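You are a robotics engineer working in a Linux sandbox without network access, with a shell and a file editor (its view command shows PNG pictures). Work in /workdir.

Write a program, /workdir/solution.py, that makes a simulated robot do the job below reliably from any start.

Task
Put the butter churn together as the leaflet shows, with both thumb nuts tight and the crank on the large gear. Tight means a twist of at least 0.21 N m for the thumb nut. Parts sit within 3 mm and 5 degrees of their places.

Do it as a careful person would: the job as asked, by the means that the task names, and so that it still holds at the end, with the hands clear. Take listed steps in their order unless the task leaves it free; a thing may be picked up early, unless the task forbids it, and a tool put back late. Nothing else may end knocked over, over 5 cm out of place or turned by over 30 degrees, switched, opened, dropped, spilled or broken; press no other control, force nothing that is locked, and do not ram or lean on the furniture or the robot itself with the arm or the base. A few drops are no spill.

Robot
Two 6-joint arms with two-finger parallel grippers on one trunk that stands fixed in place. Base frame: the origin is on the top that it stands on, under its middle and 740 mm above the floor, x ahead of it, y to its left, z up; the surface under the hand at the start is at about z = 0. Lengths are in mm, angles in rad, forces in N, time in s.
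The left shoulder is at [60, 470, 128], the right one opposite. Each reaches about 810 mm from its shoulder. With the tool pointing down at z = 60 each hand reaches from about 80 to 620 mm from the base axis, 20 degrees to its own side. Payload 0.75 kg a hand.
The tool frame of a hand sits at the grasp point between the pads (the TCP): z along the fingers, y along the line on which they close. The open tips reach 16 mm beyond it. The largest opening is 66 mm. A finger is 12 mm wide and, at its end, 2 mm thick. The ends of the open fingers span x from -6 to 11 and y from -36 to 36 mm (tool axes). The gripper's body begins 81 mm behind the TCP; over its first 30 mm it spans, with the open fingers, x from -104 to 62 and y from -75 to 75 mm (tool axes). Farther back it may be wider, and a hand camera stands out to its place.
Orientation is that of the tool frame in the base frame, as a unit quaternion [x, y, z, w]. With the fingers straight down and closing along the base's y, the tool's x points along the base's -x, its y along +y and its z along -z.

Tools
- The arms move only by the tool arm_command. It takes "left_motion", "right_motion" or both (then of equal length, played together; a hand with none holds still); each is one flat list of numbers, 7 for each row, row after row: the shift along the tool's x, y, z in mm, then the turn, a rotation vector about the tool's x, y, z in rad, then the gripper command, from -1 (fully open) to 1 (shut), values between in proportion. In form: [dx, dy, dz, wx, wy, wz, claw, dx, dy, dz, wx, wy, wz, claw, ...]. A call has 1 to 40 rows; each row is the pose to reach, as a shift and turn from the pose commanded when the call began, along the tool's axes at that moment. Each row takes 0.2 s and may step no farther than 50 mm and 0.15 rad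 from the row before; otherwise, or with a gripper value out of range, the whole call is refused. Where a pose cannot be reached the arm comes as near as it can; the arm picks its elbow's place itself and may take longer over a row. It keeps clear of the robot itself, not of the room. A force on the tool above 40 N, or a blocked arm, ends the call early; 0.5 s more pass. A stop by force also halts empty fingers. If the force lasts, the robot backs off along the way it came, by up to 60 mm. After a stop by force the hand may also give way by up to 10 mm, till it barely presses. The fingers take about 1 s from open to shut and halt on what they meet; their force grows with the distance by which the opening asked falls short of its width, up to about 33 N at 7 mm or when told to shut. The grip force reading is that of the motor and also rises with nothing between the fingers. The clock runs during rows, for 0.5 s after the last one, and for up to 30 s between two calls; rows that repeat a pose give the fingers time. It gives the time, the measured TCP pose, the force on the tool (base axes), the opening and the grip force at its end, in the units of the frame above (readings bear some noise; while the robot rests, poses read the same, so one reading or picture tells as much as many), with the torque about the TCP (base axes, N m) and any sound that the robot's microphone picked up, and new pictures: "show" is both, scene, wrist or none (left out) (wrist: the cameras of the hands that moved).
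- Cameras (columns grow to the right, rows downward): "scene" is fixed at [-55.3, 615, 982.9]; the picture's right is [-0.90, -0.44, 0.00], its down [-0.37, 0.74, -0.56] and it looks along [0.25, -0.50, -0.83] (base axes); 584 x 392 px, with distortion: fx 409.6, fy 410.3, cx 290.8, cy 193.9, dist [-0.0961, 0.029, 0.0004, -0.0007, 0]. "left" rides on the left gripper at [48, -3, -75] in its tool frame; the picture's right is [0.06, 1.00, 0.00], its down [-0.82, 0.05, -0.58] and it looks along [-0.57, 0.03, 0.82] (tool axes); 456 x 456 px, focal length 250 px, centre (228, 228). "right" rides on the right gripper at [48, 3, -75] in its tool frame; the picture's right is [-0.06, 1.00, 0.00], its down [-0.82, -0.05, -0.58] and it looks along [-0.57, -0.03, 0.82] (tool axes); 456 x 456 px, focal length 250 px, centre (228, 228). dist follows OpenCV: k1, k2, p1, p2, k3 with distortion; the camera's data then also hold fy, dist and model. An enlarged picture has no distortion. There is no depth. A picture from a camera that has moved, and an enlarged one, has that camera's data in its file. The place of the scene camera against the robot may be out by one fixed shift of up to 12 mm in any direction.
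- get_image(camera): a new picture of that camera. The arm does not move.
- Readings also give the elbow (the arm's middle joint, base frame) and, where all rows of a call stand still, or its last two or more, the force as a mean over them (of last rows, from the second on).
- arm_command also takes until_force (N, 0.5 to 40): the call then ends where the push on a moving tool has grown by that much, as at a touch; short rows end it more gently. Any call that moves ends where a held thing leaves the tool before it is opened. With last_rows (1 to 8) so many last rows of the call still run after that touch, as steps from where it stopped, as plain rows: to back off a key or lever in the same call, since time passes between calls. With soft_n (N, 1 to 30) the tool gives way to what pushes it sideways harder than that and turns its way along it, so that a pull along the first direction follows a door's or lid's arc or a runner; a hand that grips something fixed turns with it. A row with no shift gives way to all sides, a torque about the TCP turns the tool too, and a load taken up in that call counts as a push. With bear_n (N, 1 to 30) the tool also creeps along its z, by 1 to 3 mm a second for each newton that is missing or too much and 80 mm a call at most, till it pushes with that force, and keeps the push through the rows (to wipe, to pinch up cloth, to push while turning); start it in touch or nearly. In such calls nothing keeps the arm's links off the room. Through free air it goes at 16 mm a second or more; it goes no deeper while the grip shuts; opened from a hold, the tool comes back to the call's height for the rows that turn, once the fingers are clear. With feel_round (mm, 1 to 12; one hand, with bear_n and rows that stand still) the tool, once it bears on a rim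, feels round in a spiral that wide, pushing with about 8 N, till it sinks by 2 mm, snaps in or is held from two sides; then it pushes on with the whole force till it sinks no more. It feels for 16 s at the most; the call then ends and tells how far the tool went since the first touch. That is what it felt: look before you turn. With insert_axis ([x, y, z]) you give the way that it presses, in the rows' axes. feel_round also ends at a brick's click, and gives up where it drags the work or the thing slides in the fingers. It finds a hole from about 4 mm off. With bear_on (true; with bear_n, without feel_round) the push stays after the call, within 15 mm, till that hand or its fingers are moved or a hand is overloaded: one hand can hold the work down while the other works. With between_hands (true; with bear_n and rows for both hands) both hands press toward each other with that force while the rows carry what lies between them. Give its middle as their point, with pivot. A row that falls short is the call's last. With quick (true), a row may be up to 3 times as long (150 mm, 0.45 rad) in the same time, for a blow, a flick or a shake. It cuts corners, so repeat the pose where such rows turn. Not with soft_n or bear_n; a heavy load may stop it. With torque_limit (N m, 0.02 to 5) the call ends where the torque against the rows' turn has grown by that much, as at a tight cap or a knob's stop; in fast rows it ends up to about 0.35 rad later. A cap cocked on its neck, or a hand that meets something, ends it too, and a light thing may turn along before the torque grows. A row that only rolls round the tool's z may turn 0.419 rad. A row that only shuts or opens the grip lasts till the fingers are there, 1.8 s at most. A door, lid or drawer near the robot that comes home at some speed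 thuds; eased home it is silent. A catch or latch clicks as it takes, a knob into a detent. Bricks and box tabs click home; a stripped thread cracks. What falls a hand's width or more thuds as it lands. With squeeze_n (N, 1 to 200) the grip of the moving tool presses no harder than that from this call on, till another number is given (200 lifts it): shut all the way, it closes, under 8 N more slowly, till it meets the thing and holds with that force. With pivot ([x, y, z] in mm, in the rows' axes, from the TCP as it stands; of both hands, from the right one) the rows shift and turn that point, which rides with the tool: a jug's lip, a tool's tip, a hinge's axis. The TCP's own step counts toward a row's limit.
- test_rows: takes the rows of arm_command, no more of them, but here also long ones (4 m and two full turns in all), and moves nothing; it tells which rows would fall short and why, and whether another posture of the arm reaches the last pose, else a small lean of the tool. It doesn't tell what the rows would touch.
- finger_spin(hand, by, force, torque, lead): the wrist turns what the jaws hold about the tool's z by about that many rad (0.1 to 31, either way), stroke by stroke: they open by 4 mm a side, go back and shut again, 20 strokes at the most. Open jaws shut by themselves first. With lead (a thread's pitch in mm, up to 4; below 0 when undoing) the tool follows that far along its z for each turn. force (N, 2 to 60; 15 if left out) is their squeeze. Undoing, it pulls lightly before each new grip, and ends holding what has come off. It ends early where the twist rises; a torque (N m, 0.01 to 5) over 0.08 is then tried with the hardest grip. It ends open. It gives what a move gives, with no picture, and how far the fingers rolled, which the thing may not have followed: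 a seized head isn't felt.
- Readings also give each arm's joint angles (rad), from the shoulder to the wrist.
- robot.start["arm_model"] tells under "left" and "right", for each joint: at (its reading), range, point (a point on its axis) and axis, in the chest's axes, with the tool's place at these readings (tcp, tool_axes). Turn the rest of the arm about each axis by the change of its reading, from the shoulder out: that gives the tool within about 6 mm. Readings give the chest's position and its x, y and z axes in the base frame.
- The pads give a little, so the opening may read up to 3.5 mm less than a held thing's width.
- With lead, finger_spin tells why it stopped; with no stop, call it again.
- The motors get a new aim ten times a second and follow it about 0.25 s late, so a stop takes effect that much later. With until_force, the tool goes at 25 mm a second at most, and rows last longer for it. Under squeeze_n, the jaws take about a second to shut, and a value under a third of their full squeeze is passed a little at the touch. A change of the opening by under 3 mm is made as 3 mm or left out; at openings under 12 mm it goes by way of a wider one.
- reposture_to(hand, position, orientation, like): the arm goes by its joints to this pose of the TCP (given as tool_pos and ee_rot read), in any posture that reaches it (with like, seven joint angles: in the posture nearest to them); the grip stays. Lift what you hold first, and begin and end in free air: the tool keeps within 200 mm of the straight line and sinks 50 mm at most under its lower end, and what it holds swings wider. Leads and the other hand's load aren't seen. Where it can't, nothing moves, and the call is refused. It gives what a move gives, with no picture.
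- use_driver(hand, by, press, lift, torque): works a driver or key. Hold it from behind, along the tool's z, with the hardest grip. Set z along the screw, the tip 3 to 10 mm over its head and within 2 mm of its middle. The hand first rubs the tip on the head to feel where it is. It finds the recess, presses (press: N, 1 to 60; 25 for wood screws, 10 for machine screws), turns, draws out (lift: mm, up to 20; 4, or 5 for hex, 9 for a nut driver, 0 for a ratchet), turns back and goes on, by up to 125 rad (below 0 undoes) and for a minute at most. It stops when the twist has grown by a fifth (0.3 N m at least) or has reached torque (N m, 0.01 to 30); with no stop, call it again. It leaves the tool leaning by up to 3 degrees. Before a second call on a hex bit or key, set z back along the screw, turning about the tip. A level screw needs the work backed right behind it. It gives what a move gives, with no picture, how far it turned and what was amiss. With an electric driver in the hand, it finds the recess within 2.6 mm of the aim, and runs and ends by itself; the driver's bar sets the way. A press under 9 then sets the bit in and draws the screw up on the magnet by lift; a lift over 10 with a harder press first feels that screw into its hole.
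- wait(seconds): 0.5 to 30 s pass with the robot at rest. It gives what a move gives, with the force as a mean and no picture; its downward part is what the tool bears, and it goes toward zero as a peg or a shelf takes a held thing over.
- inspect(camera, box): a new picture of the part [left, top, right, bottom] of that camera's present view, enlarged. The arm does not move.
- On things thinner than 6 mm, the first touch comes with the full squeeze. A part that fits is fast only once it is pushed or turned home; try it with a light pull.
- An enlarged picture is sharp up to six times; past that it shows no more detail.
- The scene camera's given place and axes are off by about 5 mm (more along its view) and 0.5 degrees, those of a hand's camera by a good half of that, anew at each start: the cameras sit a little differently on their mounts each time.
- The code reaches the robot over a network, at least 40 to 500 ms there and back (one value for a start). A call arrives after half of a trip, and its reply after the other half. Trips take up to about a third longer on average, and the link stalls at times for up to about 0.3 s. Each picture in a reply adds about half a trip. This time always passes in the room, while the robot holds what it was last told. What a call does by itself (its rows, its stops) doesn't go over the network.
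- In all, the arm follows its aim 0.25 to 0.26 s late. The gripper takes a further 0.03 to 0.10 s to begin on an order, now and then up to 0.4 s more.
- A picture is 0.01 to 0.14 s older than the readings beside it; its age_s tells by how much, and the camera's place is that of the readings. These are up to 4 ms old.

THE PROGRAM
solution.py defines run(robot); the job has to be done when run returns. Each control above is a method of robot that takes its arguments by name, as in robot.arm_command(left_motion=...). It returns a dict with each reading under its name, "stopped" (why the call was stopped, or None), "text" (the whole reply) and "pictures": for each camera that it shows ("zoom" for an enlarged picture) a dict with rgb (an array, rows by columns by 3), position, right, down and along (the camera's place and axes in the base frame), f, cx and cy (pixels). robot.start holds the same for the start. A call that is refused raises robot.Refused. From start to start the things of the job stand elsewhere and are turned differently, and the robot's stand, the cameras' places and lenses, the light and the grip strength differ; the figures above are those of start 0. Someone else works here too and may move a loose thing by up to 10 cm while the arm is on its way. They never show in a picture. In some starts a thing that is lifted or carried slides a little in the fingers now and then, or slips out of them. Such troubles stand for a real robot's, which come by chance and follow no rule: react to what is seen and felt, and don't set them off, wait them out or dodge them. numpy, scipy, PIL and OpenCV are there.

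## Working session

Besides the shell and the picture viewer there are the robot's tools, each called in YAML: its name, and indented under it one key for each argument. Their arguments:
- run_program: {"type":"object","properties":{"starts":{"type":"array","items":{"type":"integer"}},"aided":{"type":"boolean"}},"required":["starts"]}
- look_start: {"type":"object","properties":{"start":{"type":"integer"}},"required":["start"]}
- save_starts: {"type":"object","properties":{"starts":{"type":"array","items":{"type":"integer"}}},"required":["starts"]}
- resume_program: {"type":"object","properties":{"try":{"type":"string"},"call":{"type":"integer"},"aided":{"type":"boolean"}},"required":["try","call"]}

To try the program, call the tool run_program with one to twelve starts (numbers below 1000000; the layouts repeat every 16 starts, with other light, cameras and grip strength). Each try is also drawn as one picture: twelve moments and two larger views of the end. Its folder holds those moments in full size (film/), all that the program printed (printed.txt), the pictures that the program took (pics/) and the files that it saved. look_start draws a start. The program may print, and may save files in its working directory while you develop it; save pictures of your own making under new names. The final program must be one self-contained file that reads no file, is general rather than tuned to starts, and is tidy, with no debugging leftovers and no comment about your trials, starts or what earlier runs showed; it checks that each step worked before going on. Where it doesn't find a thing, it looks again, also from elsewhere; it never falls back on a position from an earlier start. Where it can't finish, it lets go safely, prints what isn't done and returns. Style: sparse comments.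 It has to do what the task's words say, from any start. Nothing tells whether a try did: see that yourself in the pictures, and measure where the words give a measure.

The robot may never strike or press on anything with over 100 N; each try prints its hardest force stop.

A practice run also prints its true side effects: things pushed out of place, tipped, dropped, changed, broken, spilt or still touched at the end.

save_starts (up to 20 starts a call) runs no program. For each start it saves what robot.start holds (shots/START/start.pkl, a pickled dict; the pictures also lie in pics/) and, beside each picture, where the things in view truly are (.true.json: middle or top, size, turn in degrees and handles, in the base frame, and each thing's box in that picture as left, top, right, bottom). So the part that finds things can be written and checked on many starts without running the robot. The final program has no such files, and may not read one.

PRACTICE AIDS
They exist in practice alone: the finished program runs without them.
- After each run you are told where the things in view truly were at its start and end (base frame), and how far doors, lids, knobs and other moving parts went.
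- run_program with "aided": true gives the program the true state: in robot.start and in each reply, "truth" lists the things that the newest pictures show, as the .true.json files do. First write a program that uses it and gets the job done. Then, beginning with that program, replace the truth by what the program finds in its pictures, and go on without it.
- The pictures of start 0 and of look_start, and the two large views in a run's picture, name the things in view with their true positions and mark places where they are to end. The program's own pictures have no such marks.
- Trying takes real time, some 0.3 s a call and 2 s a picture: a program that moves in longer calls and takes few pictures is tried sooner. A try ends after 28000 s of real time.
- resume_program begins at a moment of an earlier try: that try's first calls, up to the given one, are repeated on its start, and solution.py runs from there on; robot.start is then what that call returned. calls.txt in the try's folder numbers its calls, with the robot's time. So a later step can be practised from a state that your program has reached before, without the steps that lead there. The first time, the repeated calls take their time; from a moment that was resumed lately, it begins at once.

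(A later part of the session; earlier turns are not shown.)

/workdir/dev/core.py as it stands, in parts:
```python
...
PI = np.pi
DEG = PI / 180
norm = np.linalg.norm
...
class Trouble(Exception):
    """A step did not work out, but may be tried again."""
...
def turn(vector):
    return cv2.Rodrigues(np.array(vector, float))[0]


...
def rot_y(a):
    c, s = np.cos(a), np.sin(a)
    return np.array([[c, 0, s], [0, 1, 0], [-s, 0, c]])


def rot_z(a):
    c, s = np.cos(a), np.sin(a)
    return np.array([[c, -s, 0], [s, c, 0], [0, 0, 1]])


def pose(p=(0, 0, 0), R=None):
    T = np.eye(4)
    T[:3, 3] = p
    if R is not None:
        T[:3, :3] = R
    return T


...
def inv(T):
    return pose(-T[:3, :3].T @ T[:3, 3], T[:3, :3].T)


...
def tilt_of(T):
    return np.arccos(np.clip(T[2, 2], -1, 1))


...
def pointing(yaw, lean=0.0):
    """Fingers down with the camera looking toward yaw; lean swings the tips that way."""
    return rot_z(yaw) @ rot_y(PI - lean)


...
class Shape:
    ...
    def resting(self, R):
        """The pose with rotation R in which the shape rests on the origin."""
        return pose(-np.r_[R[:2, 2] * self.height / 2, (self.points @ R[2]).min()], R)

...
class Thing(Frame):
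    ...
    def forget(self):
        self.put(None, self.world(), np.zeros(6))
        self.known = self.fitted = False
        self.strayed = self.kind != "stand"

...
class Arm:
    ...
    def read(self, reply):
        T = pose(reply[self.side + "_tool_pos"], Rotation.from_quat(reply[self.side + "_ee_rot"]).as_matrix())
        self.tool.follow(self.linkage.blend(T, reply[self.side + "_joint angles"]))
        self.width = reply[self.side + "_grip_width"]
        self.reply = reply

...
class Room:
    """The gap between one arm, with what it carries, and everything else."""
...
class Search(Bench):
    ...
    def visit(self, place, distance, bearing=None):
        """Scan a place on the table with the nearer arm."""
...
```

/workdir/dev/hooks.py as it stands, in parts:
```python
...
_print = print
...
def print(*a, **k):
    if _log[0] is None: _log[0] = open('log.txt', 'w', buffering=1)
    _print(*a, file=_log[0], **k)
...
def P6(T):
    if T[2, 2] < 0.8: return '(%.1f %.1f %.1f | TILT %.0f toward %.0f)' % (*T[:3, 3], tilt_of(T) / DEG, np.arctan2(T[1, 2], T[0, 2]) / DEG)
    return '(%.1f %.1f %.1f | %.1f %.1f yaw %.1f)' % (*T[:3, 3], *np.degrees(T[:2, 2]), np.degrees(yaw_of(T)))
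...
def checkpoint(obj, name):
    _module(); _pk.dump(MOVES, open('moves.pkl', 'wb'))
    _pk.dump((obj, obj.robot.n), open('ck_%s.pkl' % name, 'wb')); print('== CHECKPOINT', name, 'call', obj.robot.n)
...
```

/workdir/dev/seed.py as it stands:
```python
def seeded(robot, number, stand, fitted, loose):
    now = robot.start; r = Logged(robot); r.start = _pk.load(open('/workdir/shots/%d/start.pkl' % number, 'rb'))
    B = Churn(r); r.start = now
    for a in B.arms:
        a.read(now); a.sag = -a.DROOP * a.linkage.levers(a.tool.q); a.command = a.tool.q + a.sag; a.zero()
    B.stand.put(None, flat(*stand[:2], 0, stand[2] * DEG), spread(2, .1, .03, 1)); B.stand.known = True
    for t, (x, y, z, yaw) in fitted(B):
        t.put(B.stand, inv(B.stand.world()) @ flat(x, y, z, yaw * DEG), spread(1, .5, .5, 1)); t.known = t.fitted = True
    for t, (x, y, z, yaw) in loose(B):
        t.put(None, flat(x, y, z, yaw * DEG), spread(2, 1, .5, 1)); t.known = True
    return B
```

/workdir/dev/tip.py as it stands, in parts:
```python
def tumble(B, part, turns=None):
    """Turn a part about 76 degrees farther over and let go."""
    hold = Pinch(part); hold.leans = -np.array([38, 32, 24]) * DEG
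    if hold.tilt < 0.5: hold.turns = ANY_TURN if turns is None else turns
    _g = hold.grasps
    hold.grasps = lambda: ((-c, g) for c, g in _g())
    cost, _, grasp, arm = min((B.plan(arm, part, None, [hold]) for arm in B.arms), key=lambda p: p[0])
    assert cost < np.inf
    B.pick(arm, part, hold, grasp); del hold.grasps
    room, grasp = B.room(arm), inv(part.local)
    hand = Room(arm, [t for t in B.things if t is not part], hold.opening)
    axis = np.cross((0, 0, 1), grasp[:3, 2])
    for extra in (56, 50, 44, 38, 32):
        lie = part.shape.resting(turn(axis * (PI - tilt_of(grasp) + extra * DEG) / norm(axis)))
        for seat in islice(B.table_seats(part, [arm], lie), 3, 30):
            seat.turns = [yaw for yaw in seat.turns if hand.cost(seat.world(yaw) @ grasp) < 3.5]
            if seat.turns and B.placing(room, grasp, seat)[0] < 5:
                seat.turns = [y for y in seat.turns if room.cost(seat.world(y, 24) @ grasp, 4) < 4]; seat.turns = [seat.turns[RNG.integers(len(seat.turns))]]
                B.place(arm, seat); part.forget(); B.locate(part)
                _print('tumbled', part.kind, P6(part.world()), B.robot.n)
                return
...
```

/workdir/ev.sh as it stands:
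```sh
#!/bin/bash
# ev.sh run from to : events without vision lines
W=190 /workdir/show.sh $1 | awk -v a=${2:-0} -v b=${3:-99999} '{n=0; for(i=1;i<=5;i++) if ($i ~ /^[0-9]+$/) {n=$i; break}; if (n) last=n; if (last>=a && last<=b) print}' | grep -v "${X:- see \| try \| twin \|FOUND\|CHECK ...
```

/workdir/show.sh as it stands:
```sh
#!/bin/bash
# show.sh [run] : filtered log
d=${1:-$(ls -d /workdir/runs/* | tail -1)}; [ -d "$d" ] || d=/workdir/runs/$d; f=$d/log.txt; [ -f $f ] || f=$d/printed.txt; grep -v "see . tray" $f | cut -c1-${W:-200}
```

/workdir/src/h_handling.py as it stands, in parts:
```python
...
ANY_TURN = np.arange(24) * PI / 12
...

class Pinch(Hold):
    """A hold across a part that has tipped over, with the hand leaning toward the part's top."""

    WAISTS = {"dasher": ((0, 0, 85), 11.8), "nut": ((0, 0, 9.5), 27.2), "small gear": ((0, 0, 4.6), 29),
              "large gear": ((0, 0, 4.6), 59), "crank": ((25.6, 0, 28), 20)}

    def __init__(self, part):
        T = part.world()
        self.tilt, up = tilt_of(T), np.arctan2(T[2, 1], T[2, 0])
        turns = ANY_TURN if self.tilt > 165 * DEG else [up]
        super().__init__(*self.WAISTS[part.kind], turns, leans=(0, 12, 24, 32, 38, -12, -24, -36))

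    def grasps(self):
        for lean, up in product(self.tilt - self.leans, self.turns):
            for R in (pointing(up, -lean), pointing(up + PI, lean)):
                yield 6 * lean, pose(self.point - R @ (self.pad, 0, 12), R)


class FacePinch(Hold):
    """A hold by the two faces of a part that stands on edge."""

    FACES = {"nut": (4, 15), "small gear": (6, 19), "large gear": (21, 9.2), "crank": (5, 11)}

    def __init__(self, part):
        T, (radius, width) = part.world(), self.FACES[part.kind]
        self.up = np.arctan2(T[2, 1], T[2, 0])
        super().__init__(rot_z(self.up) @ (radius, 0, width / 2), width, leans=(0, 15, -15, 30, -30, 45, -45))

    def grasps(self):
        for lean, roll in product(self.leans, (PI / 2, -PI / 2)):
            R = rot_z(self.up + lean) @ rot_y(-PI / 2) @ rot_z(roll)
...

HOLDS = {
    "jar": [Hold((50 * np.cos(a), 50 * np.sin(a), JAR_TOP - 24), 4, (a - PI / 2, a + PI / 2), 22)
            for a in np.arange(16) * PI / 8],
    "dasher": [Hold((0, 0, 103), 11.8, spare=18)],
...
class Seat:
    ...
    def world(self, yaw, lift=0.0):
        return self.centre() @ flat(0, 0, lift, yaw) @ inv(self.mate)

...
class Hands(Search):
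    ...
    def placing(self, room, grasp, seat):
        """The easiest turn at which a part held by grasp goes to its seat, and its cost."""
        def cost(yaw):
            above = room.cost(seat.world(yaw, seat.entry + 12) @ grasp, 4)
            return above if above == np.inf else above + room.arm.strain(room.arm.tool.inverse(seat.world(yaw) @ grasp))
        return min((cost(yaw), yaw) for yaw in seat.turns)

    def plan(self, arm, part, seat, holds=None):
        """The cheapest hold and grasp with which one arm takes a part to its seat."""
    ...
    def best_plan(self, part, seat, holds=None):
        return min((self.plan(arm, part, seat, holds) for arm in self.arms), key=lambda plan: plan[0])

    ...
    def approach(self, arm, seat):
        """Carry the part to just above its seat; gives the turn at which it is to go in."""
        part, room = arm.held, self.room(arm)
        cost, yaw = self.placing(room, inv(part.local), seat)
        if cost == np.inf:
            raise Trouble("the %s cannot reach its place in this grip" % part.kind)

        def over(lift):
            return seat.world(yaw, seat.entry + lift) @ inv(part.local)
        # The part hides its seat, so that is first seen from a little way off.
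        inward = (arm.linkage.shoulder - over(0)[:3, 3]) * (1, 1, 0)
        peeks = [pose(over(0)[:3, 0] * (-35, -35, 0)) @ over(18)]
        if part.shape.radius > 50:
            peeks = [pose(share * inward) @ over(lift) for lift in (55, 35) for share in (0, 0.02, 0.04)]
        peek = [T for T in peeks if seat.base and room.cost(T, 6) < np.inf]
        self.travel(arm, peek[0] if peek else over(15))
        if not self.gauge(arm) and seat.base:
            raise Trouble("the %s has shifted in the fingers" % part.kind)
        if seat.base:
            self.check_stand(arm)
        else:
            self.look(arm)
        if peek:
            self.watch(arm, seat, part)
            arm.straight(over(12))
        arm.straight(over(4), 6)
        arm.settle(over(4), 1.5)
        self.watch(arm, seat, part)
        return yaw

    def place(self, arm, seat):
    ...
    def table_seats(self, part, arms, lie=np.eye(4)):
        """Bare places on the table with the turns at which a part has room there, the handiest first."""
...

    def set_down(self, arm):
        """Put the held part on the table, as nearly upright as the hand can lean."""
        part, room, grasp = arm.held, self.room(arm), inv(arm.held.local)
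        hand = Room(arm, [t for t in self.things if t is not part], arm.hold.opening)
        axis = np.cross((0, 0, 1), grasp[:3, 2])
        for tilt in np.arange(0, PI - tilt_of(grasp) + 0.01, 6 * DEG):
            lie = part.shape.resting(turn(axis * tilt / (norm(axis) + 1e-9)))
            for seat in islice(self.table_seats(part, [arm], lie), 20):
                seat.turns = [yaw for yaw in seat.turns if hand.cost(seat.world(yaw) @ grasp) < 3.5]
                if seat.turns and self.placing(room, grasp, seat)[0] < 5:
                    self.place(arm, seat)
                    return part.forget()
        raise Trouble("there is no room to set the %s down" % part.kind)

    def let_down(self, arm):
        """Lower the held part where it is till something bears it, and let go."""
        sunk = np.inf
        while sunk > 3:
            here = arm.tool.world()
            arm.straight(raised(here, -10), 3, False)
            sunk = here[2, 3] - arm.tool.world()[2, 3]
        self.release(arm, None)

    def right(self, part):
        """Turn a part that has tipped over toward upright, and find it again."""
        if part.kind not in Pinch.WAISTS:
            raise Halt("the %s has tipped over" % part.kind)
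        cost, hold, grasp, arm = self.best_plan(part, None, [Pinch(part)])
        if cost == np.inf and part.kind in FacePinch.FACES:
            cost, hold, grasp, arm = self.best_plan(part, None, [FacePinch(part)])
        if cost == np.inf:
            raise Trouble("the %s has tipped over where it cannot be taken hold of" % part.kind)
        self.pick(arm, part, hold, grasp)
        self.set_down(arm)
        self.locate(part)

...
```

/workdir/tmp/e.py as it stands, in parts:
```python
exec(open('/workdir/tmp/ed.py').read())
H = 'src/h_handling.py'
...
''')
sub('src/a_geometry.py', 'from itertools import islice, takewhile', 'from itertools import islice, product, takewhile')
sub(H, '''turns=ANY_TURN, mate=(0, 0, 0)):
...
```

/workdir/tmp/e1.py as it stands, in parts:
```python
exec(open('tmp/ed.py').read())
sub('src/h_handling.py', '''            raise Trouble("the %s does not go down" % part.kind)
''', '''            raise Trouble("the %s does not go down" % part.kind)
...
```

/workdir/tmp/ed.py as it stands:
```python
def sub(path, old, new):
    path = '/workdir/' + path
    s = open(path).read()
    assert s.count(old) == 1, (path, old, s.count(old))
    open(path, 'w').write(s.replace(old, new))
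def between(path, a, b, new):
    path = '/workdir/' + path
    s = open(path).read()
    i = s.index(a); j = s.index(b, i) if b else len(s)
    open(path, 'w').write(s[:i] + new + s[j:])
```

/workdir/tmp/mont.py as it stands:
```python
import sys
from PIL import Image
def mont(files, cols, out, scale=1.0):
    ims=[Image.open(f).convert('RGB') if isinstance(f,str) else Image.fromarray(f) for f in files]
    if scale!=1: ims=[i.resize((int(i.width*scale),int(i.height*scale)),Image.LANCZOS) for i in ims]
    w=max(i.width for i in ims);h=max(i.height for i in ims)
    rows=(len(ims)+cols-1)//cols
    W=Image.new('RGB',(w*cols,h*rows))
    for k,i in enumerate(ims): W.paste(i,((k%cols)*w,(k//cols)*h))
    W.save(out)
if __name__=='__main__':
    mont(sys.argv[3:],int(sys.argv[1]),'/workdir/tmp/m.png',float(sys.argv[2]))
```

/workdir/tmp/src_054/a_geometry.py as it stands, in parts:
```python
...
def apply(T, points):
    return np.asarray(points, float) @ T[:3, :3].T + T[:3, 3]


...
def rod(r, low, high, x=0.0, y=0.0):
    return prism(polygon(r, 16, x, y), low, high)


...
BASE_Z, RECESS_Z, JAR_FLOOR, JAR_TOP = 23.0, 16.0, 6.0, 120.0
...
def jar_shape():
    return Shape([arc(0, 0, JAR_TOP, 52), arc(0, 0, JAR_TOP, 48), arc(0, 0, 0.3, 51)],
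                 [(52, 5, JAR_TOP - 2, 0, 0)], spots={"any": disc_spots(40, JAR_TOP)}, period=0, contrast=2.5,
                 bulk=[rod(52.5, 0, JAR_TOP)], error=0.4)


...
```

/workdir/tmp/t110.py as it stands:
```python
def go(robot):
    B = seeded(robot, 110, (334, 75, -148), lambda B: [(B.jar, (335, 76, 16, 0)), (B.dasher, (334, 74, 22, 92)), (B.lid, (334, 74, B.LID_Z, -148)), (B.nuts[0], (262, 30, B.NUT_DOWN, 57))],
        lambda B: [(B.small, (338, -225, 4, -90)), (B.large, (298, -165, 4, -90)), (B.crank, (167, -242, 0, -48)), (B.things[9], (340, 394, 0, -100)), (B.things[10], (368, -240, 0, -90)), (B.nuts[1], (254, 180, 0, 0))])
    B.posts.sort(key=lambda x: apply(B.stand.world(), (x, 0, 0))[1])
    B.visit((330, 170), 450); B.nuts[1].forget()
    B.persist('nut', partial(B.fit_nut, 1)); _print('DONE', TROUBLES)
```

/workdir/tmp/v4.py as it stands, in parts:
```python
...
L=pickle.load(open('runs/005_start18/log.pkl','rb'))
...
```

```bash
cd /workdir; X=' see \|>> \|examine\|\[lower\|\[approach' ./ev.sh 059_start110 | head -90
```

```text
  9 FOUND nut (244.9 177.7 14.5 | TILT 90 toward 16)
  [plan] 13 left nut cost 15.8 lean 126 yaw -165
  [plan] 13 right nut cost inf
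  [seize] 28 w 25.2 gf 26.8 off [ 0.01 -1.07  0.14  0.25  0.04  0.01]
  [gauge] 30 True w 25.2 in hand (-7.5 1.0 0.4 | TILT 126 toward 173)
  [gauge] 36 True w 25.2 in hand (-7.4 1.0 0.4 | TILT 126 toward 173)
  53 FOUND nut (261.8 184.7 14.5 | TILT 90 toward -112)
  [plan] 53 left nut cost 15.4 lean 126 yaw 68
  [plan] 53 right nut cost inf
  [seize] 68 w 25.2 gf 27.5 off [-1.36  0.76  0.59 -0.13 -0.2  -0.12]
  [gauge] 70 True w 25.2 in hand (-6.5 0.9 -0.3 | TILT 126 toward 172)
  [gauge] 73 True w 25.2 in hand (-6.5 0.9 -0.3 | TILT 126 toward 172)
  90 FOUND nut (263.3 183.7 14.3 | TILT 90 toward -113)
  [plan] 90 left nut cost 15.4 lean 126 yaw 67
  [plan] 90 right nut cost inf
  [seize] 103 w 25.2 gf 27.3 off [-0.57 -0.13  0.21 -0.07  0.16  0.35]
  [gauge] 105 True w 25.2 in hand (-7.2 1.0 0.3 | TILT 126 toward 172)
  [gauge] 108 True w 25.2 in hand (-7.2 1.0 0.3 | TILT 126 toward 172)
  125 FOUND nut (262.8 185.6 14.1 | TILT 90 toward -113)
  [plan] 125 left nut cost 15.4 lean 126 yaw 67
  [plan] 125 right nut cost inf
  [seize] 138 w 25.2 gf 26.9 off [ 0.21 -0.27 -0.22  0.08  0.24  0.23]
  [gauge] 140 True w 25.2 in hand (-8.1 1.1 0.7 | TILT 126 toward 173)
  [gauge] 143 True w 25.2 in hand (-8.1 1.1 0.7 | TILT 126 toward 173)
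  160 FOUND nut (264.3 184.7 14.3 | TILT 90 toward -112)
  [plan] 160 left nut cost 15.4 lean 126 yaw 68
  [plan] 160 right nut cost inf
  [seize] 172 w 25.2 gf 26.8 off [-0.62  0.5   0.48 -0.39  0.08 -0.18]
  [gauge] 174 True w 25.2 in hand (-7.2 1.0 0.2 | TILT 126 toward 172)
  [gauge] 177 True w 25.2 in hand (-7.2 1.0 0.2 | TILT 126 toward 172)
  192 FOUND nut (262.7 185.4 14.5 | TILT 90 toward -113)
  ## TROUBLE the nut cannot be brought within reach
Could not yet nut: the nut cannot be brought within reach
  [plan] 198 left nut cost 16.1 lean 126 yaw 67
  [plan] 198 right nut cost inf
  [seize] 209 w 25.2 gf 26.8 off [-0.06  0.87 -0.08 -0.18 -0.13 -0.13]
  [gauge] 211 True w 25.2 in hand (-8.0 1.1 0.2 | TILT 126 toward 172)
  [gauge] 214 True w 25.2 in hand (-8.0 1.1 0.2 | TILT 126 toward 172)
  229 FOUND nut (262.0 185.4 14.0 | TILT 90 toward -113)
  [plan] 229 left nut cost 15.8 lean 126 yaw 67
  [plan] 229 right nut cost inf
  [seize] 239 w 25.2 gf 26.7 off [ 0.57 -0.15 -0.12  0.07  0.02 -0.11]
  [gauge] 241 True w 25.2 in hand (-8.2 1.1 0.8 | TILT 126 toward 172)
  [gauge] 244 True w 25.2 in hand (-8.2 1.1 0.8 | TILT 126 toward 172)
  261 FOUND nut (262.8 184.9 14.4 | TILT 90 toward -113)
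  [plan] 261 left nut cost 15.5 lean 126 yaw 67
  [plan] 261 right nut cost inf
  [seize] 273 w 25.2 gf 27.4 off [ 0.42 -0.85 -0.03  0.26  0.36 -0.29]
  [gauge] 275 True w 25.2 in hand (-8.6 1.1 0.7 | TILT 127 toward 173)
  [gauge] 278 True w 25.2 in hand (-8.6 1.1 0.7 | TILT 127 toward 173)
  293 FOUND nut (263.0 186.4 14.0 | TILT 90 toward -112)
  [plan] 293 left nut cost 15.6 lean 126 yaw 68
  [plan] 293 right nut cost inf
  [seize] 306 w 25.2 gf 27.1 off [ 0.14 -0.08  0.46  0.02  0.12  0.08]
  [gauge] 308 True w 25.2 in hand (-7.6 1.0 0.7 | TILT 126 toward 172)
  [gauge] 311 True w 25.2 in hand (-7.6 1.0 0.7 | TILT 126 toward 172)
  326 FOUND nut (261.1 185.0 14.2 | TILT 90 toward -113)
  [plan] 326 left nut cost 16.0 lean 126 yaw 67
  [plan] 326 right nut cost inf
  [seize] 339 w 25.2 gf 26.9 off [-0.22 -0.65 -0.3   0.12 -0.06  0.54]
  [gauge] 341 True w 25.2 in hand (-8.1 1.0 0.2 | TILT 126 toward 173)
  [gauge] 344 True w 25.2 in hand (-8.1 1.0 0.2 | TILT 126 toward 173)
  360 FOUND nut (262.4 186.4 14.0 | TILT 90 toward -112)
  ## TROUBLE the nut cannot be brought within reach
Could not yet nut: the nut cannot be brought within reach
  [plan] 366 left nut cost 16.2 lean 126 yaw 68
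  [plan] 366 right nut cost inf
  [seize] 381 w 24.8 gf 27.1 off [-0.05 -0.57 -1.23  0.1  -0.28 -0.04]
  [gauge] 383 True w 24.8 in hand (-9.4 1.3 -0.3 | TILT 126 toward 172)
  [gauge] 386 True w 24.8 in hand (-9.5 1.3 -0.3 | TILT 126 toward 172)
  401 FOUND nut (262.0 185.4 13.6 | TILT 90 toward -113)
  [plan] 401 left nut cost 15.8 lean 126 yaw 67
  [plan] 401 right nut cost inf
  [seize] 414 w 25.2 gf 26.7 off [-0.02  1.22 -0.5  -0.41  0.01 -0.23]
  [gauge] 416 True w 25.2 in hand (-7.9 1.1 0.2 | TILT 126 toward 172)
  [gauge] 419 True w 25.2 in hand (-7.9 1.1 0.2 | TILT 126 toward 172)
  434 FOUND nut (264.2 187.5 13.9 | TILT 90 toward -113)
  [plan] 434 left nut cost 16.6 lean 126 yaw 67
  [plan] 434 right nut cost inf
  [seize] 444 w 25.2 gf 27.2 off [ 0.55  0.96  0.23 -0.17 -0.12  0.19]
  [gauge] 446 True w 25.2 in hand (-8.0 1.1 0.8 | TILT 126 toward 172)
  [gauge] 449 True w 25.2 in hand (-8.0 1.1 0.8 | TILT 126 toward 172)
  464 FOUND nut (262.6 184.9 14.3 | TILT 90 toward -113)
  [plan] 464 left nut cost 16.6 lean 126 yaw 67
  [plan] 464 right nut cost inf
  [seize] 477 w 25.2 gf 27.3 off [-0.27  0.57 -0.28 -0.17  0.16  0.14]
  [gauge] 479 True w 25.2 in hand (-7.4 1.1 0.2 | TILT 126 toward 172)
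  [gauge] 482 True w 25.2 in hand (-7.3 1.0 0.2 | TILT 126 toward 172)
  497 FOUND nut (262.9 185.1 14.1 | TILT 90 toward -113)
  [plan] 497 left nut cost 15.5 lean 126 yaw 67
```

```bash
cd /workdir; python3 - <<'EOF'
exec(open('/workdir/tmp/ed.py').read())
between('src/h_handling.py', 'class Pinch(Hold):', '\n\nHOLDS = {', '''class Pinch(Hold):
    """A hold across a part that lies tipped over at T, if it can be with the hand leaning toward the part's top."""

    WAISTS = {"dasher": ((0, 0, 85), 11.8), "nut": ((0, 0, 9.5), 27.2), "small gear": ((0, 0, 4.6), 29),
              "large gear": ((0, 0, 4.6), 59), "crank": ((25.6, 0, 28), 20)}

    def __init__(self, kind, T, leans=(0, 12, 24, 32, 38, -12, -24, -36)):
        self.tilt, up = tilt_of(T), np.arctan2(T[2, 1], T[2, 0])
        super().__init__(*self.WAISTS[kind], ANY_TURN if self.tilt > 165 * DEG else [up], leans=leans)

    def grasps(self):
        for lean, up in product(self.tilt - self.leans, self.turns):
            for R in (pointing(up, -lean), pointing(up + PI, lean)):
                yield 6 * lean, pose(self.point - R @ (self.pad, 0, 12), R)


class FacePinch(Hold):
    """A hold by the two faces of a part that stands on edge at T."""

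    FACES = {"nut": (4, 15), "small gear": (6, 19), "large gear": (21, 9.2), "crank": (5, 11)}

    def __init__(self, kind, T):
        self.up, (radius, width) = np.arctan2(T[2, 1], T[2, 0]), self.FACES[kind]
        super().__init__(rot_z(self.up) @ (radius, 0, width / 2), width, leans=(0, 15, -15, 30, -30, 45, -45))

    def grasps(self):
        for lean, roll in product(self.leans, (PI / 2, -PI / 2)):
            R = rot_z(self.up + lean) @ rot_y(-PI / 2) @ rot_z(roll)
            yield 11 + 3 * lean ** 2, pose(self.point - R @ (self.pad, 0, 10), R)
''')
between('src/h_handling.py', '    def set_down(self, arm):', '    def let_down', '''    def set_down(self, arm):
        """Put the held part on the table, as nearly upright as the hand can lean, and handy for righting it."""
        part, room, grasp = arm.held, self.room(arm), inv(arm.held.local)
        hand = Room(arm, [t for t in self.things if t is not part], arm.hold.opening)
        axis = np.cross((0, 0, 1), grasp[:3, 2])

        def handy(T):
            again = Pinch(part.kind, T, [32]).grasps() if tilt_of(T) > 1 and self.whim < 2 else [(0, grasp)]
            return hand.cost(T @ grasp) < 3.5 and any(hand.cost(T @ other) < 3.5 for _, other in again)
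        for tilt in np.arange(0, PI - tilt_of(grasp) + 0.01, 6 * DEG):
            lie = part.shape.resting(turn(axis * tilt / (norm(axis) + 1e-9)))
            for seat in islice(self.table_seats(part, [arm], lie), 20):
                seat.turns = [yaw for yaw in seat.turns if handy(seat.world(yaw))]
                if seat.turns and self.placing(room, grasp, seat)[0] < 5:
                    self.place(arm, seat)
                    return part.forget()
        raise Trouble("there is no room to set the %s down" % part.kind)

''')
between('src/h_handling.py', '''        cost, hold, grasp, arm = self.best_plan(part, None, [Pinch(part)])''', '''        if cost == np.inf:
            raise Trouble("the %s has tipped over where''', '''        holds = [Pinch(part.kind, part.world())]
        if part.kind in FacePinch.FACES and tilt_of(part.world()) < 150 * DEG:
            holds.append(FacePinch(part.kind, part.world()))
        cost, hold, grasp, arm = min((self.best_plan(part, None, [hold]) for hold in holds), key=lambda plan: plan[0])
''')
sub('dev/tip.py', 'hold = Pinch(part);', 'hold = Pinch(part.kind, part.world());')
EOF
./mk.sh dev/main.py dev/seed.py tmp/t110.py
```

```text
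(no output)
```

resume_program:
  try: "057_start110"
  call: 444

```text
start 110: the program ran to its end; ended at 847 s after 82 calls; force stops 0; side effects: none; picture: runs/060_start110/film.png
truly, at the start (base frame, mm): churn stand middle [340.0, 73.0, 82.0], turned -145.0 degrees; churn jar middle [384.0, 331.0, 64.0], turned -100.0 degrees; churn dasher middle [390.0, 458.0, 77.0], turned 178.0 degrees; churn lid middle [430.0, -240.0, 22.0], turned -90.0 degrees; small gear middle [338.0, -225.0, 14.0], turned -90.0 degrees; large gear middle [298.0, -165.0, 22.0], turned -90.0 degrees; churn crank middle [167.0, -242.0, 22.0], turned -48.0 degrees; thumb nut middle [290.0, 367.0, 12.0], turned -19.0 degrees; thumb nut middle [337.0, -288.0, 12.0], turned 9.0 degrees; grey prep tray middle [368.0, -240.0, 6.0], turned -90.0 degrees; churn leaflet middle [603.0, 141.0, 133.0], turned -90.0 degrees; teal prep tray middle [340.0, 394.0, 6.0], turned -100.0 degrees; napkin middle [326.0, -534.0, 18.0], its own corners [[304.0, -535.0, 1.0], [259.0, -607.0, 1.0], [353.0, -536.0, 1.0], [361.0, -410.0, 3.0]], 23% lying open
truly, at the end (base frame, mm): churn stand middle [334.0, 75.0, 82.0], turned -148.0 degrees; churn jar middle [335.0, 75.0, 76.0], turned -146.0 degrees; churn dasher middle [334.0, 74.0, 95.0], turned 92.0 degrees; churn lid middle [334.0, 74.0, 148.0], turned -148.0 degrees; small gear middle [338.0, -225.0, 14.0], turned -90.0 degrees; large gear middle [298.0, -165.0, 22.0], turned -90.0 degrees; churn crank middle [167.0, -242.0, 22.0], turned -48.0 degrees; thumb nut middle [406.0, 120.0, 163.0], turned 16.0 degrees; thumb nut middle [262.0, 30.0, 155.0], turned 57.0 degrees; churn leaflet middle [603.0, 141.0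, 133.0], turned -90.0 degrees; napkin middle [326.0, -534.0, 18.0], its own corners [[304.0, -535.0, 1.0], [259.0, -607.0, 1.0], [353.0, -536.0, 1.0], [361.0, -410.0, 3.0]], 23% lying open; teal prep tray middle [340.0, 394.0, 6.0], turned -100.0 degrees; grey prep tray middle [368.0, -240.0, 6.0], turned -90.0 degrees
DONE []
```

```bash
cd /workdir; X=' see \|>> \|examine\|\[lower' ./ev.sh 060_start110 | head -50
```

```text
  9 FOUND nut (247.7 177.0 14.8 | TILT 90 toward 15)
  [plan] 13 left nut cost 15.7 lean 126 yaw -165
  [plan] 13 right nut cost inf
  [plan] 13 left nut cost 15.1 lean 90 yaw 105
  [plan] 13 right nut cost inf
  [seize] 26 w 14.8 gf 26.7 off [ 0.11 -0.19 -0.56  0.19  0.    0.15]
  [gauge] 28 True w 14.8 in hand (-12.1 6.5 7.4 | TILT 90 toward 158)
  [gauge] 32 True w 14.8 in hand (-11.9 6.5 7.4 | TILT 91 toward 158)
  [approach] 35 (0.1 -0.3 15.1 | -0.0 -0.1 yaw -74.9) want yaw 285
  47 FOUND nut (261.7 193.0 2.5 | -0.1 0.2 yaw 4.9)
  [plan] 47 left nut cost 6.5 lean 12 yaw 80
  [plan] 47 right nut cost inf
  [seize] 58 w 25.2 gf 27.1 off [-0.35 -0.19  0.16 -0.21  0.13  0.43]
  [gauge] 60 True w 25.2 in hand (0.1 1.8 20.3 | 1.3 11.6 yaw 83.3)
  [gauge] 65 True w 25.2 in hand (0.0 1.8 20.4 | 1.0 11.6 yaw 84.3)
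  [approach] 72 (0.2 0.8 13.5 | 0.1 -0.3 yaw -75.2) want yaw 285
    76 dip to 3.5 from [ 0.4  -0.4  12.06 -0.13] got [ 0.34  0.77  6.   -0.28]
  [sits] 82 nut True (0.0 0.2 0.8 | 0.2 -0.5 yaw -75.2)
```

```bash
cd /workdir; python3 - <<'EOF'
import glob, re, collections
c = collections.Counter(); n = 0; tip = []
for d in sorted(glob.glob('runs/0*')):
    try: L = open(d + '/log.txt').read()
    except: continue
    if 'STEP find the parts' not in L: continue
    n += 1; step = None
    for l in L.split('\n'):
        if l.startswith('=== STEP'): step = re.sub(r' \d+$', '', l[9:])
        if 'TROUBLE' in l: c[(re.sub('first|second', '', step), re.sub(r'left arm|right arm|stopped in row.*hand\)|\d+\.?\d*', '', l[13:])[:60])] += 1
        if 'FOUND' in l and 'TILT' in l: tip.append((d[5:], l.strip()[:70]))
print(n)
for k, v in sorted(c.items()): print(v, k)
for t in tip: print(t)
EOF
```

```text
75
8 ('put on the  thumb nut', 'the  was stopped: : the held thing left the tool; the comman')
6 ('put on the  thumb nut', 'the nut is not where it was')
1 ('put on the  thumb nut', 'the small gear is not where it was')
1 ('put on the  thumb nut', 'the stand is not where it was')
2 ('put on the crank', 'the  has no clear way')
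7 ('put on the crank', 'the  was stopped: : the held thing left the tool; the comman')
7 ('put on the crank', 'the crank cannot reach its place in this grip')
4 ('put on the crank', 'the crank does not go down')
4 ('put on the crank', 'the crank does not go in')
4 ('put on the large gear', 'the  was stopped: : the held thing left the tool; the comman')
2 ('put on the large gear', 'the large gear is not where it was')
4 ('put on the small gear', 'the  was stopped: : the held thing left the tool; the comman')
1 ('put on the small gear', 'the fingers missed the small gear (opening )')
2 ('put on the small gear', 'the large gear is not where it was')
1 ('put on the small gear', 'the small gear does not go in')
2 ('put on the small gear', 'the small gear is not where it was')
2 ('put the dasher in the jar', 'the  was stopped: : the held thing left the tool; the comman')
12 ('put the dasher in the jar', 'the dasher is not where it was')
6 ('put the jar in the stand', 'the  has no clear way')
16 ('put the jar in the stand', 'the  was stopped: : the force on the tool passed its limit a')
5 ('put the jar in the stand', 'the  was stopped: : the held thing left the tool; the comman')
1 ('put the jar in the stand', 'the  was stopped: out of reach')
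6 ('put the jar in the stand', 'the jar cannot reach its place in this grip')
3 ('put the jar in the stand', 'the jar does not go in')
2 ('put the jar in the stand', 'the jar has shifted in the fingers')
7 ('put the lid on', 'the  was stopped: : the held thing left the tool; the comman')
1 ('put the lid on', 'the lid cannot reach its place in this grip')
3 ('put the lid on', 'the lid is not where it was')
1 ('put the lid on', 'the nut is not where it was')
1 ('put the lid on', 'the small gear is not where it was')
1 ('reach the  stud', 'the  was stopped: : the held thing left the tool; the comman')
2 ('tighten the  thumb nut', 'the  was stopped: : the force on the tool passed its limit a')
6 ('tighten the  thumb nut', 'the  was stopped: out of reach')
('033_start50', '523 FOUND small gear (298.7 44.7 164.9 | TILT 179 toward 47)')
('033_start50', '559 FOUND small gear (247.7 167.3 14.7 | TILT 179 toward 10)')
('033_start50', '727 FOUND small gear (260.5 175.2 12.8 | TILT 130 toward -150)')
('040_start65', '605 FOUND crank (127.2 -140.5 10.7 | TILT 90 toward 56)')
('051_start100', '372 FOUND nut (391.4 415.6 21.0 | TILT 90 toward 94)')
```

```bash
cd /workdir; grep -l "Halt" runs/*/log.txt | while read f; do echo $f $(grep "Halt:" $f | tail -1); done; for f in $(grep -l "put the jar.*held thing" runs/*/log.txt); do echo $f; grep -A0 "put the jar.*held thing\|FOUND jar\|gauge.*in hand (.* 11[0-9]" $f | cut -c1-100 | head -12; done
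```

```text
runs/027_start10/log.txt churn.Halt: no try worked
runs/027_start6/log.txt churn.Halt: the nut is not to be seen
runs/027_start9/log.txt churn.Halt: no try worked
runs/030_start13/log.txt churn.Halt: the jar is not to be seen
runs/033_start46/log.txt churn.Halt: no try worked
runs/033_start52/log.txt churn.Halt: no try worked
runs/040_start61/log.txt churn.Halt: no try worked
runs/041_start61/log.txt churn.Halt: no try worked
runs/042_start61/log.txt churn.Halt: no try worked
runs/044_start76/log.txt churn.Halt: no try worked
runs/047_start76/log.txt churn.Halt: no try worked
runs/051_start101/log.txt churn.Halt: no try worked
runs/054_start101/log.txt churn.Halt: no try worked
runs/030_start13/log.txt
  12 FOUND jar (249.4 201.3 3.2 | -0.0 -0.2 yaw -3.7)
--
  [gauge] 63 True w 4.7 in hand (47.1 15.9 111.3 | 0.9 0.0 yaw -67.1)
--
Could not yet put the jar in the stand: the left arm was stopped: stopped in row 8 (left hand): the 
runs/033_start50/log.txt
  10 FOUND jar (389.0 273.6 2.6 | 0.4 0.2 yaw 5.7)
--
  [gauge] 61 True w 4.5 in hand (-32.5 -37.9 112.4 | 0.0 -0.6 yaw -45.3)
--
Could not yet put the jar in the stand: the left arm was stopped: stopped in row 12 (left hand): the
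--
  71 FOUND jar (226.6 125.1 0.5 | 0.0 -0.2 yaw 1.6)
--
  [gauge] 86 True w 3.6 in hand (21.4 44.9 112.4 | 0.3 0.4 yaw -22.6)
--
  [gauge] 90 True w 3.6 in hand (21.3 44.9 117.2 | 0.5 1.1 yaw -22.5)
--
runs/040_start69/log.txt
  12 FOUND jar (445.2 218.6 2.6 | -0.2 -0.1 yaw -10.5)
--
  [gauge] 71 True w 4.4 in hand (35.4 39.7 116.9 | -15.4 17.8 yaw -46.2)
--
Could not yet put the jar in the stand: the left arm was stopped: stopped in row 10 (left hand): the
--
  84 FOUND jar (453.0 225.9 4.6 | -0.1 0.2 yaw 4.4)
--
  [gauge] 103 True w 4.4 in hand (45.2 19.7 112.9 | -9.2 20.8 yaw -67.7)
--
  [gauge] 107 True w 4.4 in hand (45.2 19.7 112.7 | -9.3 20.7 yaw -67.3)
--
runs/044_start75/log.txt
  11 FOUND jar (405.3 283.4 3.2 | 0.2 -0.1 yaw -2.5)
--
Could not yet put the jar in the stand: the left arm was stopped: stopped in row 5 (left hand): the 
--
  75 FOUND jar (393.3 278.1 3.0 | 0.4 -0.3 yaw -1.0)
--
  [gauge] 94 True w 4.4 in hand (-0.1 -49.9 112.6 | -11.1 -0.3 yaw 0.1)
--
  [gauge] 99 True w 4.2 in hand (-0.3 -49.7 116.4 | -10.6 -0.6 yaw -0.0)
runs/051_start95/log.txt
  11 FOUND jar (402.2 285.1 2.8 | 0.2 -0.3 yaw -4.6)
--
  [gauge] 71 True w 3.6 in hand (-34.3 -36.0 112.3 | -0.6 -1.2 yaw -45.8)
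--
Could not yet put the jar in the stand: the left arm was stopped: stopped in row 20 (left hand): the
--
  91 FOUND jar (239.5 177.6 0.8 | -0.3 0.4 yaw -4.8)
--
  [gauge] 110 True w 3.8 in hand (-49.5 -3.7 112.2 | -0.7 -0.2 yaw -90.5)
--
  [gauge] 115 True w 3.8 in hand (-49.3 -3.5 111.3 | -0.8 -0.4 yaw -90.6)
```

```bash
cd /workdir; X=' see \|>> \|examine' ./ev.sh 030_start13 45 75 | head -20; tail -2 runs/030_start13/calls.txt
```

```text
  45 FOUND small gear (278.3 -309.8 2.1 | -0.1 -0.1 yaw -88.3)
  46 FOUND crank (224.8 -377.0 3.2 | 1.0 -0.6 yaw -88.5)
  47 FOUND tray (309.6 -323.8 -0.0 | -0.0 0.0 yaw 1.5)
== CHECKPOINT survey call 47
=== STEP put the jar in the stand 47
  [plan] 47 left jar cost 2.4 lean 0 yaw -69
  [plan] 47 right jar cost 10.7 lean 36 yaw 89
  [seize] 61 w 4.7 gf 33.3 off [ 0.33 -0.23  0.94  0.13  0.2  -0.33]
  [gauge] 63 True w 4.7 in hand (47.1 15.9 111.3 | 0.9 0.0 yaw -67.1)
  !! STOP 64 stopped in row 8 (left hand): the held thing left the tool; the commanded pose is now the measured one
  ## TROUBLE the left arm was stopped: stopped in row 8 (left hand): the held thing left the tool; the commanded pose is now the measured on
Could not yet put the jar in the stand: the left arm was stopped: stopped in row 8 (left hand): the held thing left the tool; the commanded 
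227 496.5 s arm_command
228 496.7 s get_image
```

View /workdir/runs/030_start13/film.png

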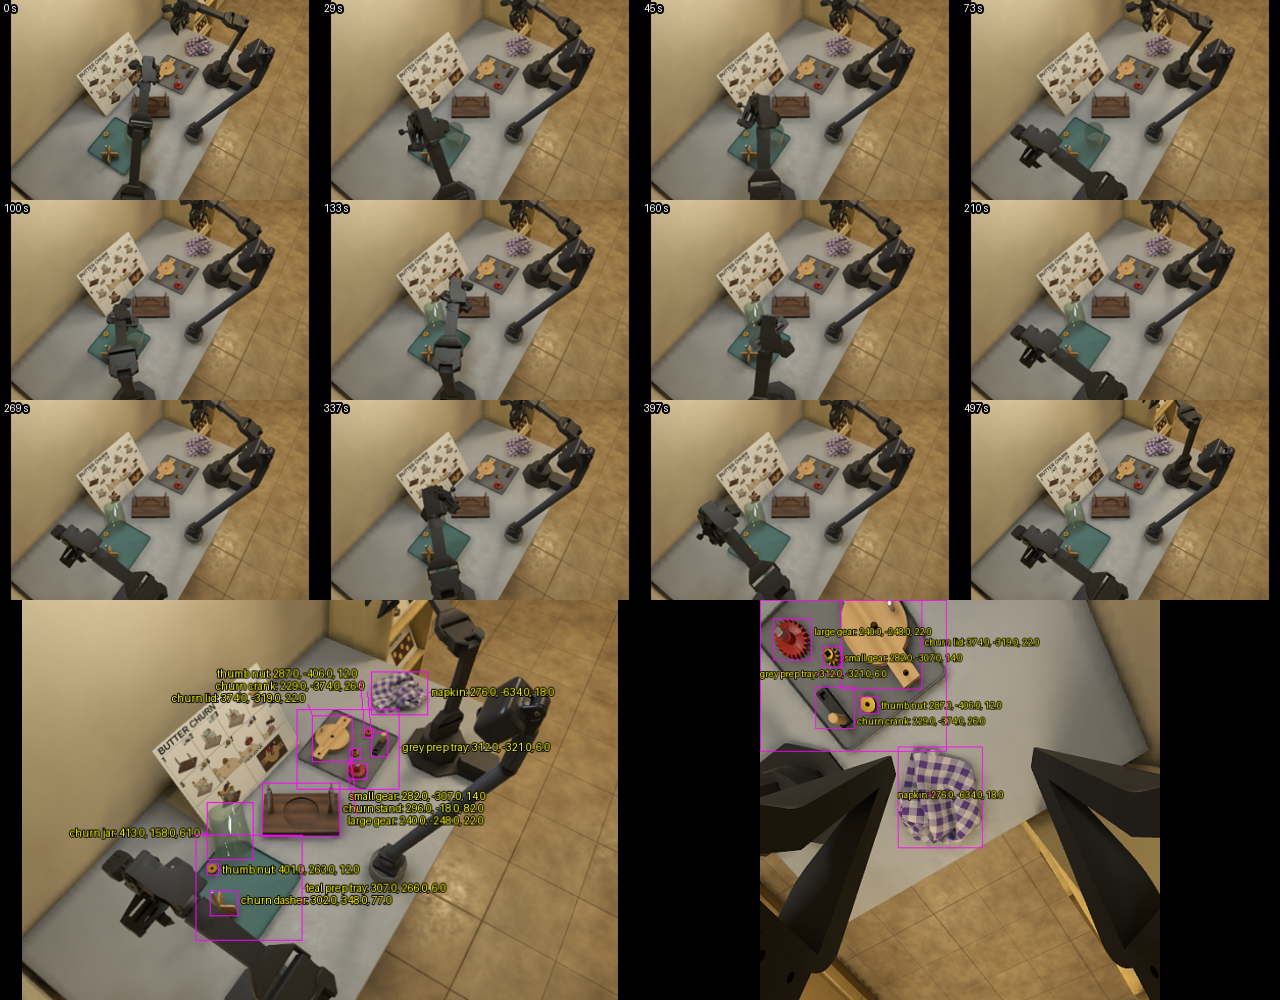

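```bash
cd /workdir; cp -r src tmp/src_060; python3 - <<'EOF'
exec(open('/workdir/tmp/ed.py').read())
sub('src/a_geometry.py', '''                 bulk=[rod(52.5, 0, JAR_TOP)], error=0.4)''', '''                 bulk=[rod(52.5, 0, JAR_TOP)], error=0.4, lies=[(90, 0)], flips=[pose((0, 0, JAR_TOP), rot_y(PI))])''')
EOF
cat > tmp/t13.py <<'EOF'
TRIES = True
def go(robot):
    B = seeded(robot, 13, (296, -18, -146), lambda B: [],
        lambda B: [(B.small, (282, -307, 4, -88)), (B.large, (240, -248, 4, -88)), (B.crank, (229, -374, 4, -88)), (B.lid, (374, -319, 4, -88)), (B.dasher, (302, 348, 4, -57)), (B.things[9], (307, 266, 0, -89)), (B.things[10], (312, -321, 0, -88)), (B.nuts[1], (401, 263, 4, 0)), (B.nuts[0], (287, -406, 4, 0)), (B.jar, (380, 158, 0, 0))])
    B.jar.forget()
    for d, b in ((330, None), (330, PI / 2), (330, -PI / 2), (450, PI)):
        B.visit((400, 158), d, b)
        if B.jar.known: _print(B.robot.n, P6(B.jar.world()), apply(B.jar.world(), (0, 0, 60))); checkpoint(B, 'found%d' % B.robot.n); B.jar.forget()
    checkpoint(B, 'end')
EOF
ls shots | tr '\n' ' '; ./mk.sh dev/main.py dev/seed.py tmp/t13.py
```

```text
0 1 10 11 110 12 13 14 15 16 17 18 19 2 20 21 22 23 24 25 26 27 28 29 3 30 31 32 33 34 35 4 5 6 7 8 9 
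```

resume_program:
  try: "030_start13"
  call: 70

```text
start 13: the program ran to its end; ended at 169 s after 19 calls; force stops 0; side effects: none; picture: runs/061_start13/film.png
truly, at the start (base frame, mm): churn stand middle [296.0, -18.0, 82.0], turned -146.0 degrees; churn jar middle [247.0, 202.0, 64.0], turned 77.0 degrees; churn dasher middle [302.0, 348.0, 77.0], turned -57.0 degrees; churn lid middle [374.0, -319.0, 22.0], turned -88.0 degrees; small gear middle [282.0, -307.0, 14.0], turned -88.0 degrees; large gear middle [240.0, -248.0, 22.0], turned -88.0 degrees; churn crank middle [229.0, -374.0, 26.0], turned -88.0 degrees; thumb nut middle [401.0, 263.0, 12.0], turned 70.0 degrees; thumb nut middle [287.0, -406.0, 12.0], turned -143.0 degrees; grey prep tray middle [312.0, -321.0, 6.0], turned -88.0 degrees; churn leaflet middle [563.0, -44.0, 133.0], turned -93.0 degrees; teal prep tray middle [307.0, 266.0, 6.0], turned -89.0 degrees; napkin middle [276.0, -634.0, 18.0], its own corners [[254.0, -635.0, 1.0], [208.0, -707.0, 1.0], [303.0, -636.0, 1.0], [311.0, -510.0, 3.0]], 23% lying open
truly, at the end (base frame, mm): churn stand middle [296.0, -18.0, 82.0], turned -146.0 degrees; churn jar middle [413.0, 158.0, 61.0], turned 52.0 degrees; churn dasher middle [302.0, 348.0, 77.0], turned -57.0 degrees; churn lid middle [374.0, -319.0, 22.0], turned -88.0 degrees; small gear middle [282.0, -307.0, 14.0], turned -88.0 degrees; large gear middle [240.0, -248.0, 22.0], turned -88.0 degrees; churn crank middle [229.0, -374.0, 26.0], turned -88.0 degrees; thumb nut middle [401.0, 263.0, 12.0], turned 70.0 degrees; thumb nut middle [287.0, -406.0, 12.0], turned -143.0 degrees; napkin middle [276.0, -634.0, 18.0], its own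 corners [[254.0, -635.0, 1.0], [208.0, -707.0, 1.0], [303.0, -636.0, 1.0], [311.0, -510.0, 3.0]], 23% lying open; teal prep tray middle [307.0, 266.0, 6.0], turned -89.0 degrees; grey prep tray middle [312.0, -321.0, 6.0], turned -88.0 degrees; churn leaflet middle [564.0, -44.0, 133.0], turned -93.0 degrees
11 (506.8 46.8 55.1 | TILT 94 toward 80) [517.63 105.67  50.91]
19 (244.8 264.9 57.3 | TILT 87 toward -89) [245.88 204.94  60.06]
```

```bash
cd /workdir; grep -v " see " runs/061_start13/log.txt | cut -c1-120 | head -70; python3 tmp/mont.py 3 0.45 $(ls runs/061_start13/ov*.jpg | head -9) >/dev/null; ls runs/061_start13/ov*
```

```text
      6 try jar f405 n600 q0.68 c0.47 (457.8 121.1 62.4 | TILT 90 toward 140)
      6 twin jar q0.68 c0.48 (457.8 121.1 62.5 | TILT 90 toward 140)
      6 try jar f405 n600 q0.68 c0.49 (457.8 121.1 62.7 | TILT 90 toward 140)
      6 twin jar q0.68 c0.47 (457.8 121.1 62.5 | TILT 90 toward 140)
      6 try jar f405 n600 q0.69 c0.48 (457.8 121.1 62.7 | TILT 90 toward 140)
      6 twin jar q0.68 c0.48 (457.8 121.1 62.5 | TILT 90 toward 140)
    6 examine jar f405 n600 q0.65 (457.8 121.1 62.5 | TILT 90 toward 140)
      7 try jar f443 n445 q0.55 c0.49 (288.4 17.2 73.0 | TILT 90 toward 34)
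      7 twin jar q0.54 c0.56 (388.4 83.6 73.5 | TILT 90 toward -146)
      7 try jar f443 n300 q0.61 c0.71 (386.9 65.6 41.2 | TILT 80 toward -149)
      7 twin jar q0.61 c0.71 (386.8 65.3 40.9 | TILT 80 toward -149)
      7 try jar f443 n300 q0.60 c0.73 (386.3 64.4 39.4 | TILT 79 toward -149)
      7 twin jar q0.60 c0.71 (386.8 65.3 40.9 | TILT 80 toward -149)
    7 examine jar f443 n300 q0.46 (386.8 65.3 40.9 | TILT 80 toward -149)
      11 try jar f506 n523 q0.79 c0.75 (504.9 47.2 55.9 | TILT 94 toward 80)
      11 twin jar q0.79 c0.76 (505.5 47.0 55.0 | TILT 94 toward 80)
      11 try jar f506 n523 q0.80 c0.77 (506.9 46.8 54.7 | TILT 94 toward 80)
      11 twin jar q0.81 c0.77 (506.7 46.8 55.2 | TILT 94 toward 80)
      11 try jar f506 n529 q0.81 c0.77 (505.9 47.2 58.4 | TILT 94 toward 80)
      11 twin jar q0.81 c0.77 (506.8 46.8 55.1 | TILT 94 toward 80)
    11 examine jar f506 n524 q0.76 (506.8 46.8 55.1 | TILT 94 toward 80)
  11 FOUND jar (506.8 46.8 55.1 | TILT 94 toward 80)
== CHECKPOINT found11 call 11
      15 try jar f387 n581 q0.60 c0.45 (457.6 118.5 57.5 | TILT 89 toward 139)
      15 twin jar q0.60 c0.46 (457.8 118.8 57.7 | TILT 89 toward 139)
      15 try jar f387 n573 q0.60 c0.46 (457.5 118.4 57.5 | TILT 89 toward 139)
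      15 twin jar q0.61 c0.46 (457.8 118.7 57.7 | TILT 89 toward 139)
      15 try jar f387 n582 q0.61 c0.45 (457.6 118.6 57.5 | TILT 89 toward 139)
      15 twin jar q0.61 c0.45 (457.6 118.5 57.5 | TILT 89 toward 139)
    15 examine jar f387 n582 q0.58 (457.6 118.5 57.5 | TILT 89 toward 139)
      19 try jar f670 n586 q0.70 c0.77 (243.7 264.5 50.8 | TILT 87 toward -89)
      19 twin jar q0.70 c0.77 (243.8 264.6 51.4 | TILT 87 toward -89)
      19 try jar f670 n593 q0.74 c0.77 (244.7 264.9 57.2 | TILT 87 toward -89)
      19 twin jar q0.74 c0.77 (244.8 264.9 57.2 | TILT 87 toward -89)
      19 try jar f670 n591 q0.74 c0.77 (244.8 264.9 57.2 | TILT 87 toward -89)
      19 twin jar q0.73 c0.77 (244.8 264.9 57.3 | TILT 87 toward -89)
    19 examine jar f670 n591 q0.70 (244.8 264.9 57.3 | TILT 87 toward -89)
  19 FOUND jar (244.8 264.9 57.3 | TILT 87 toward -89)
== CHECKPOINT found19 call 19
== CHECKPOINT end call 19
runs/061_start13/ov0005.jpg
runs/061_start13/ov0006.jpg
runs/061_start13/ov0007.jpg
runs/061_start13/ov0010.jpg
runs/061_start13/ov0011.jpg
runs/061_start13/ov0014.jpg
runs/061_start13/ov0015.jpg
runs/061_start13/ov0018.jpg
runs/061_start13/ov0019.jpg
```

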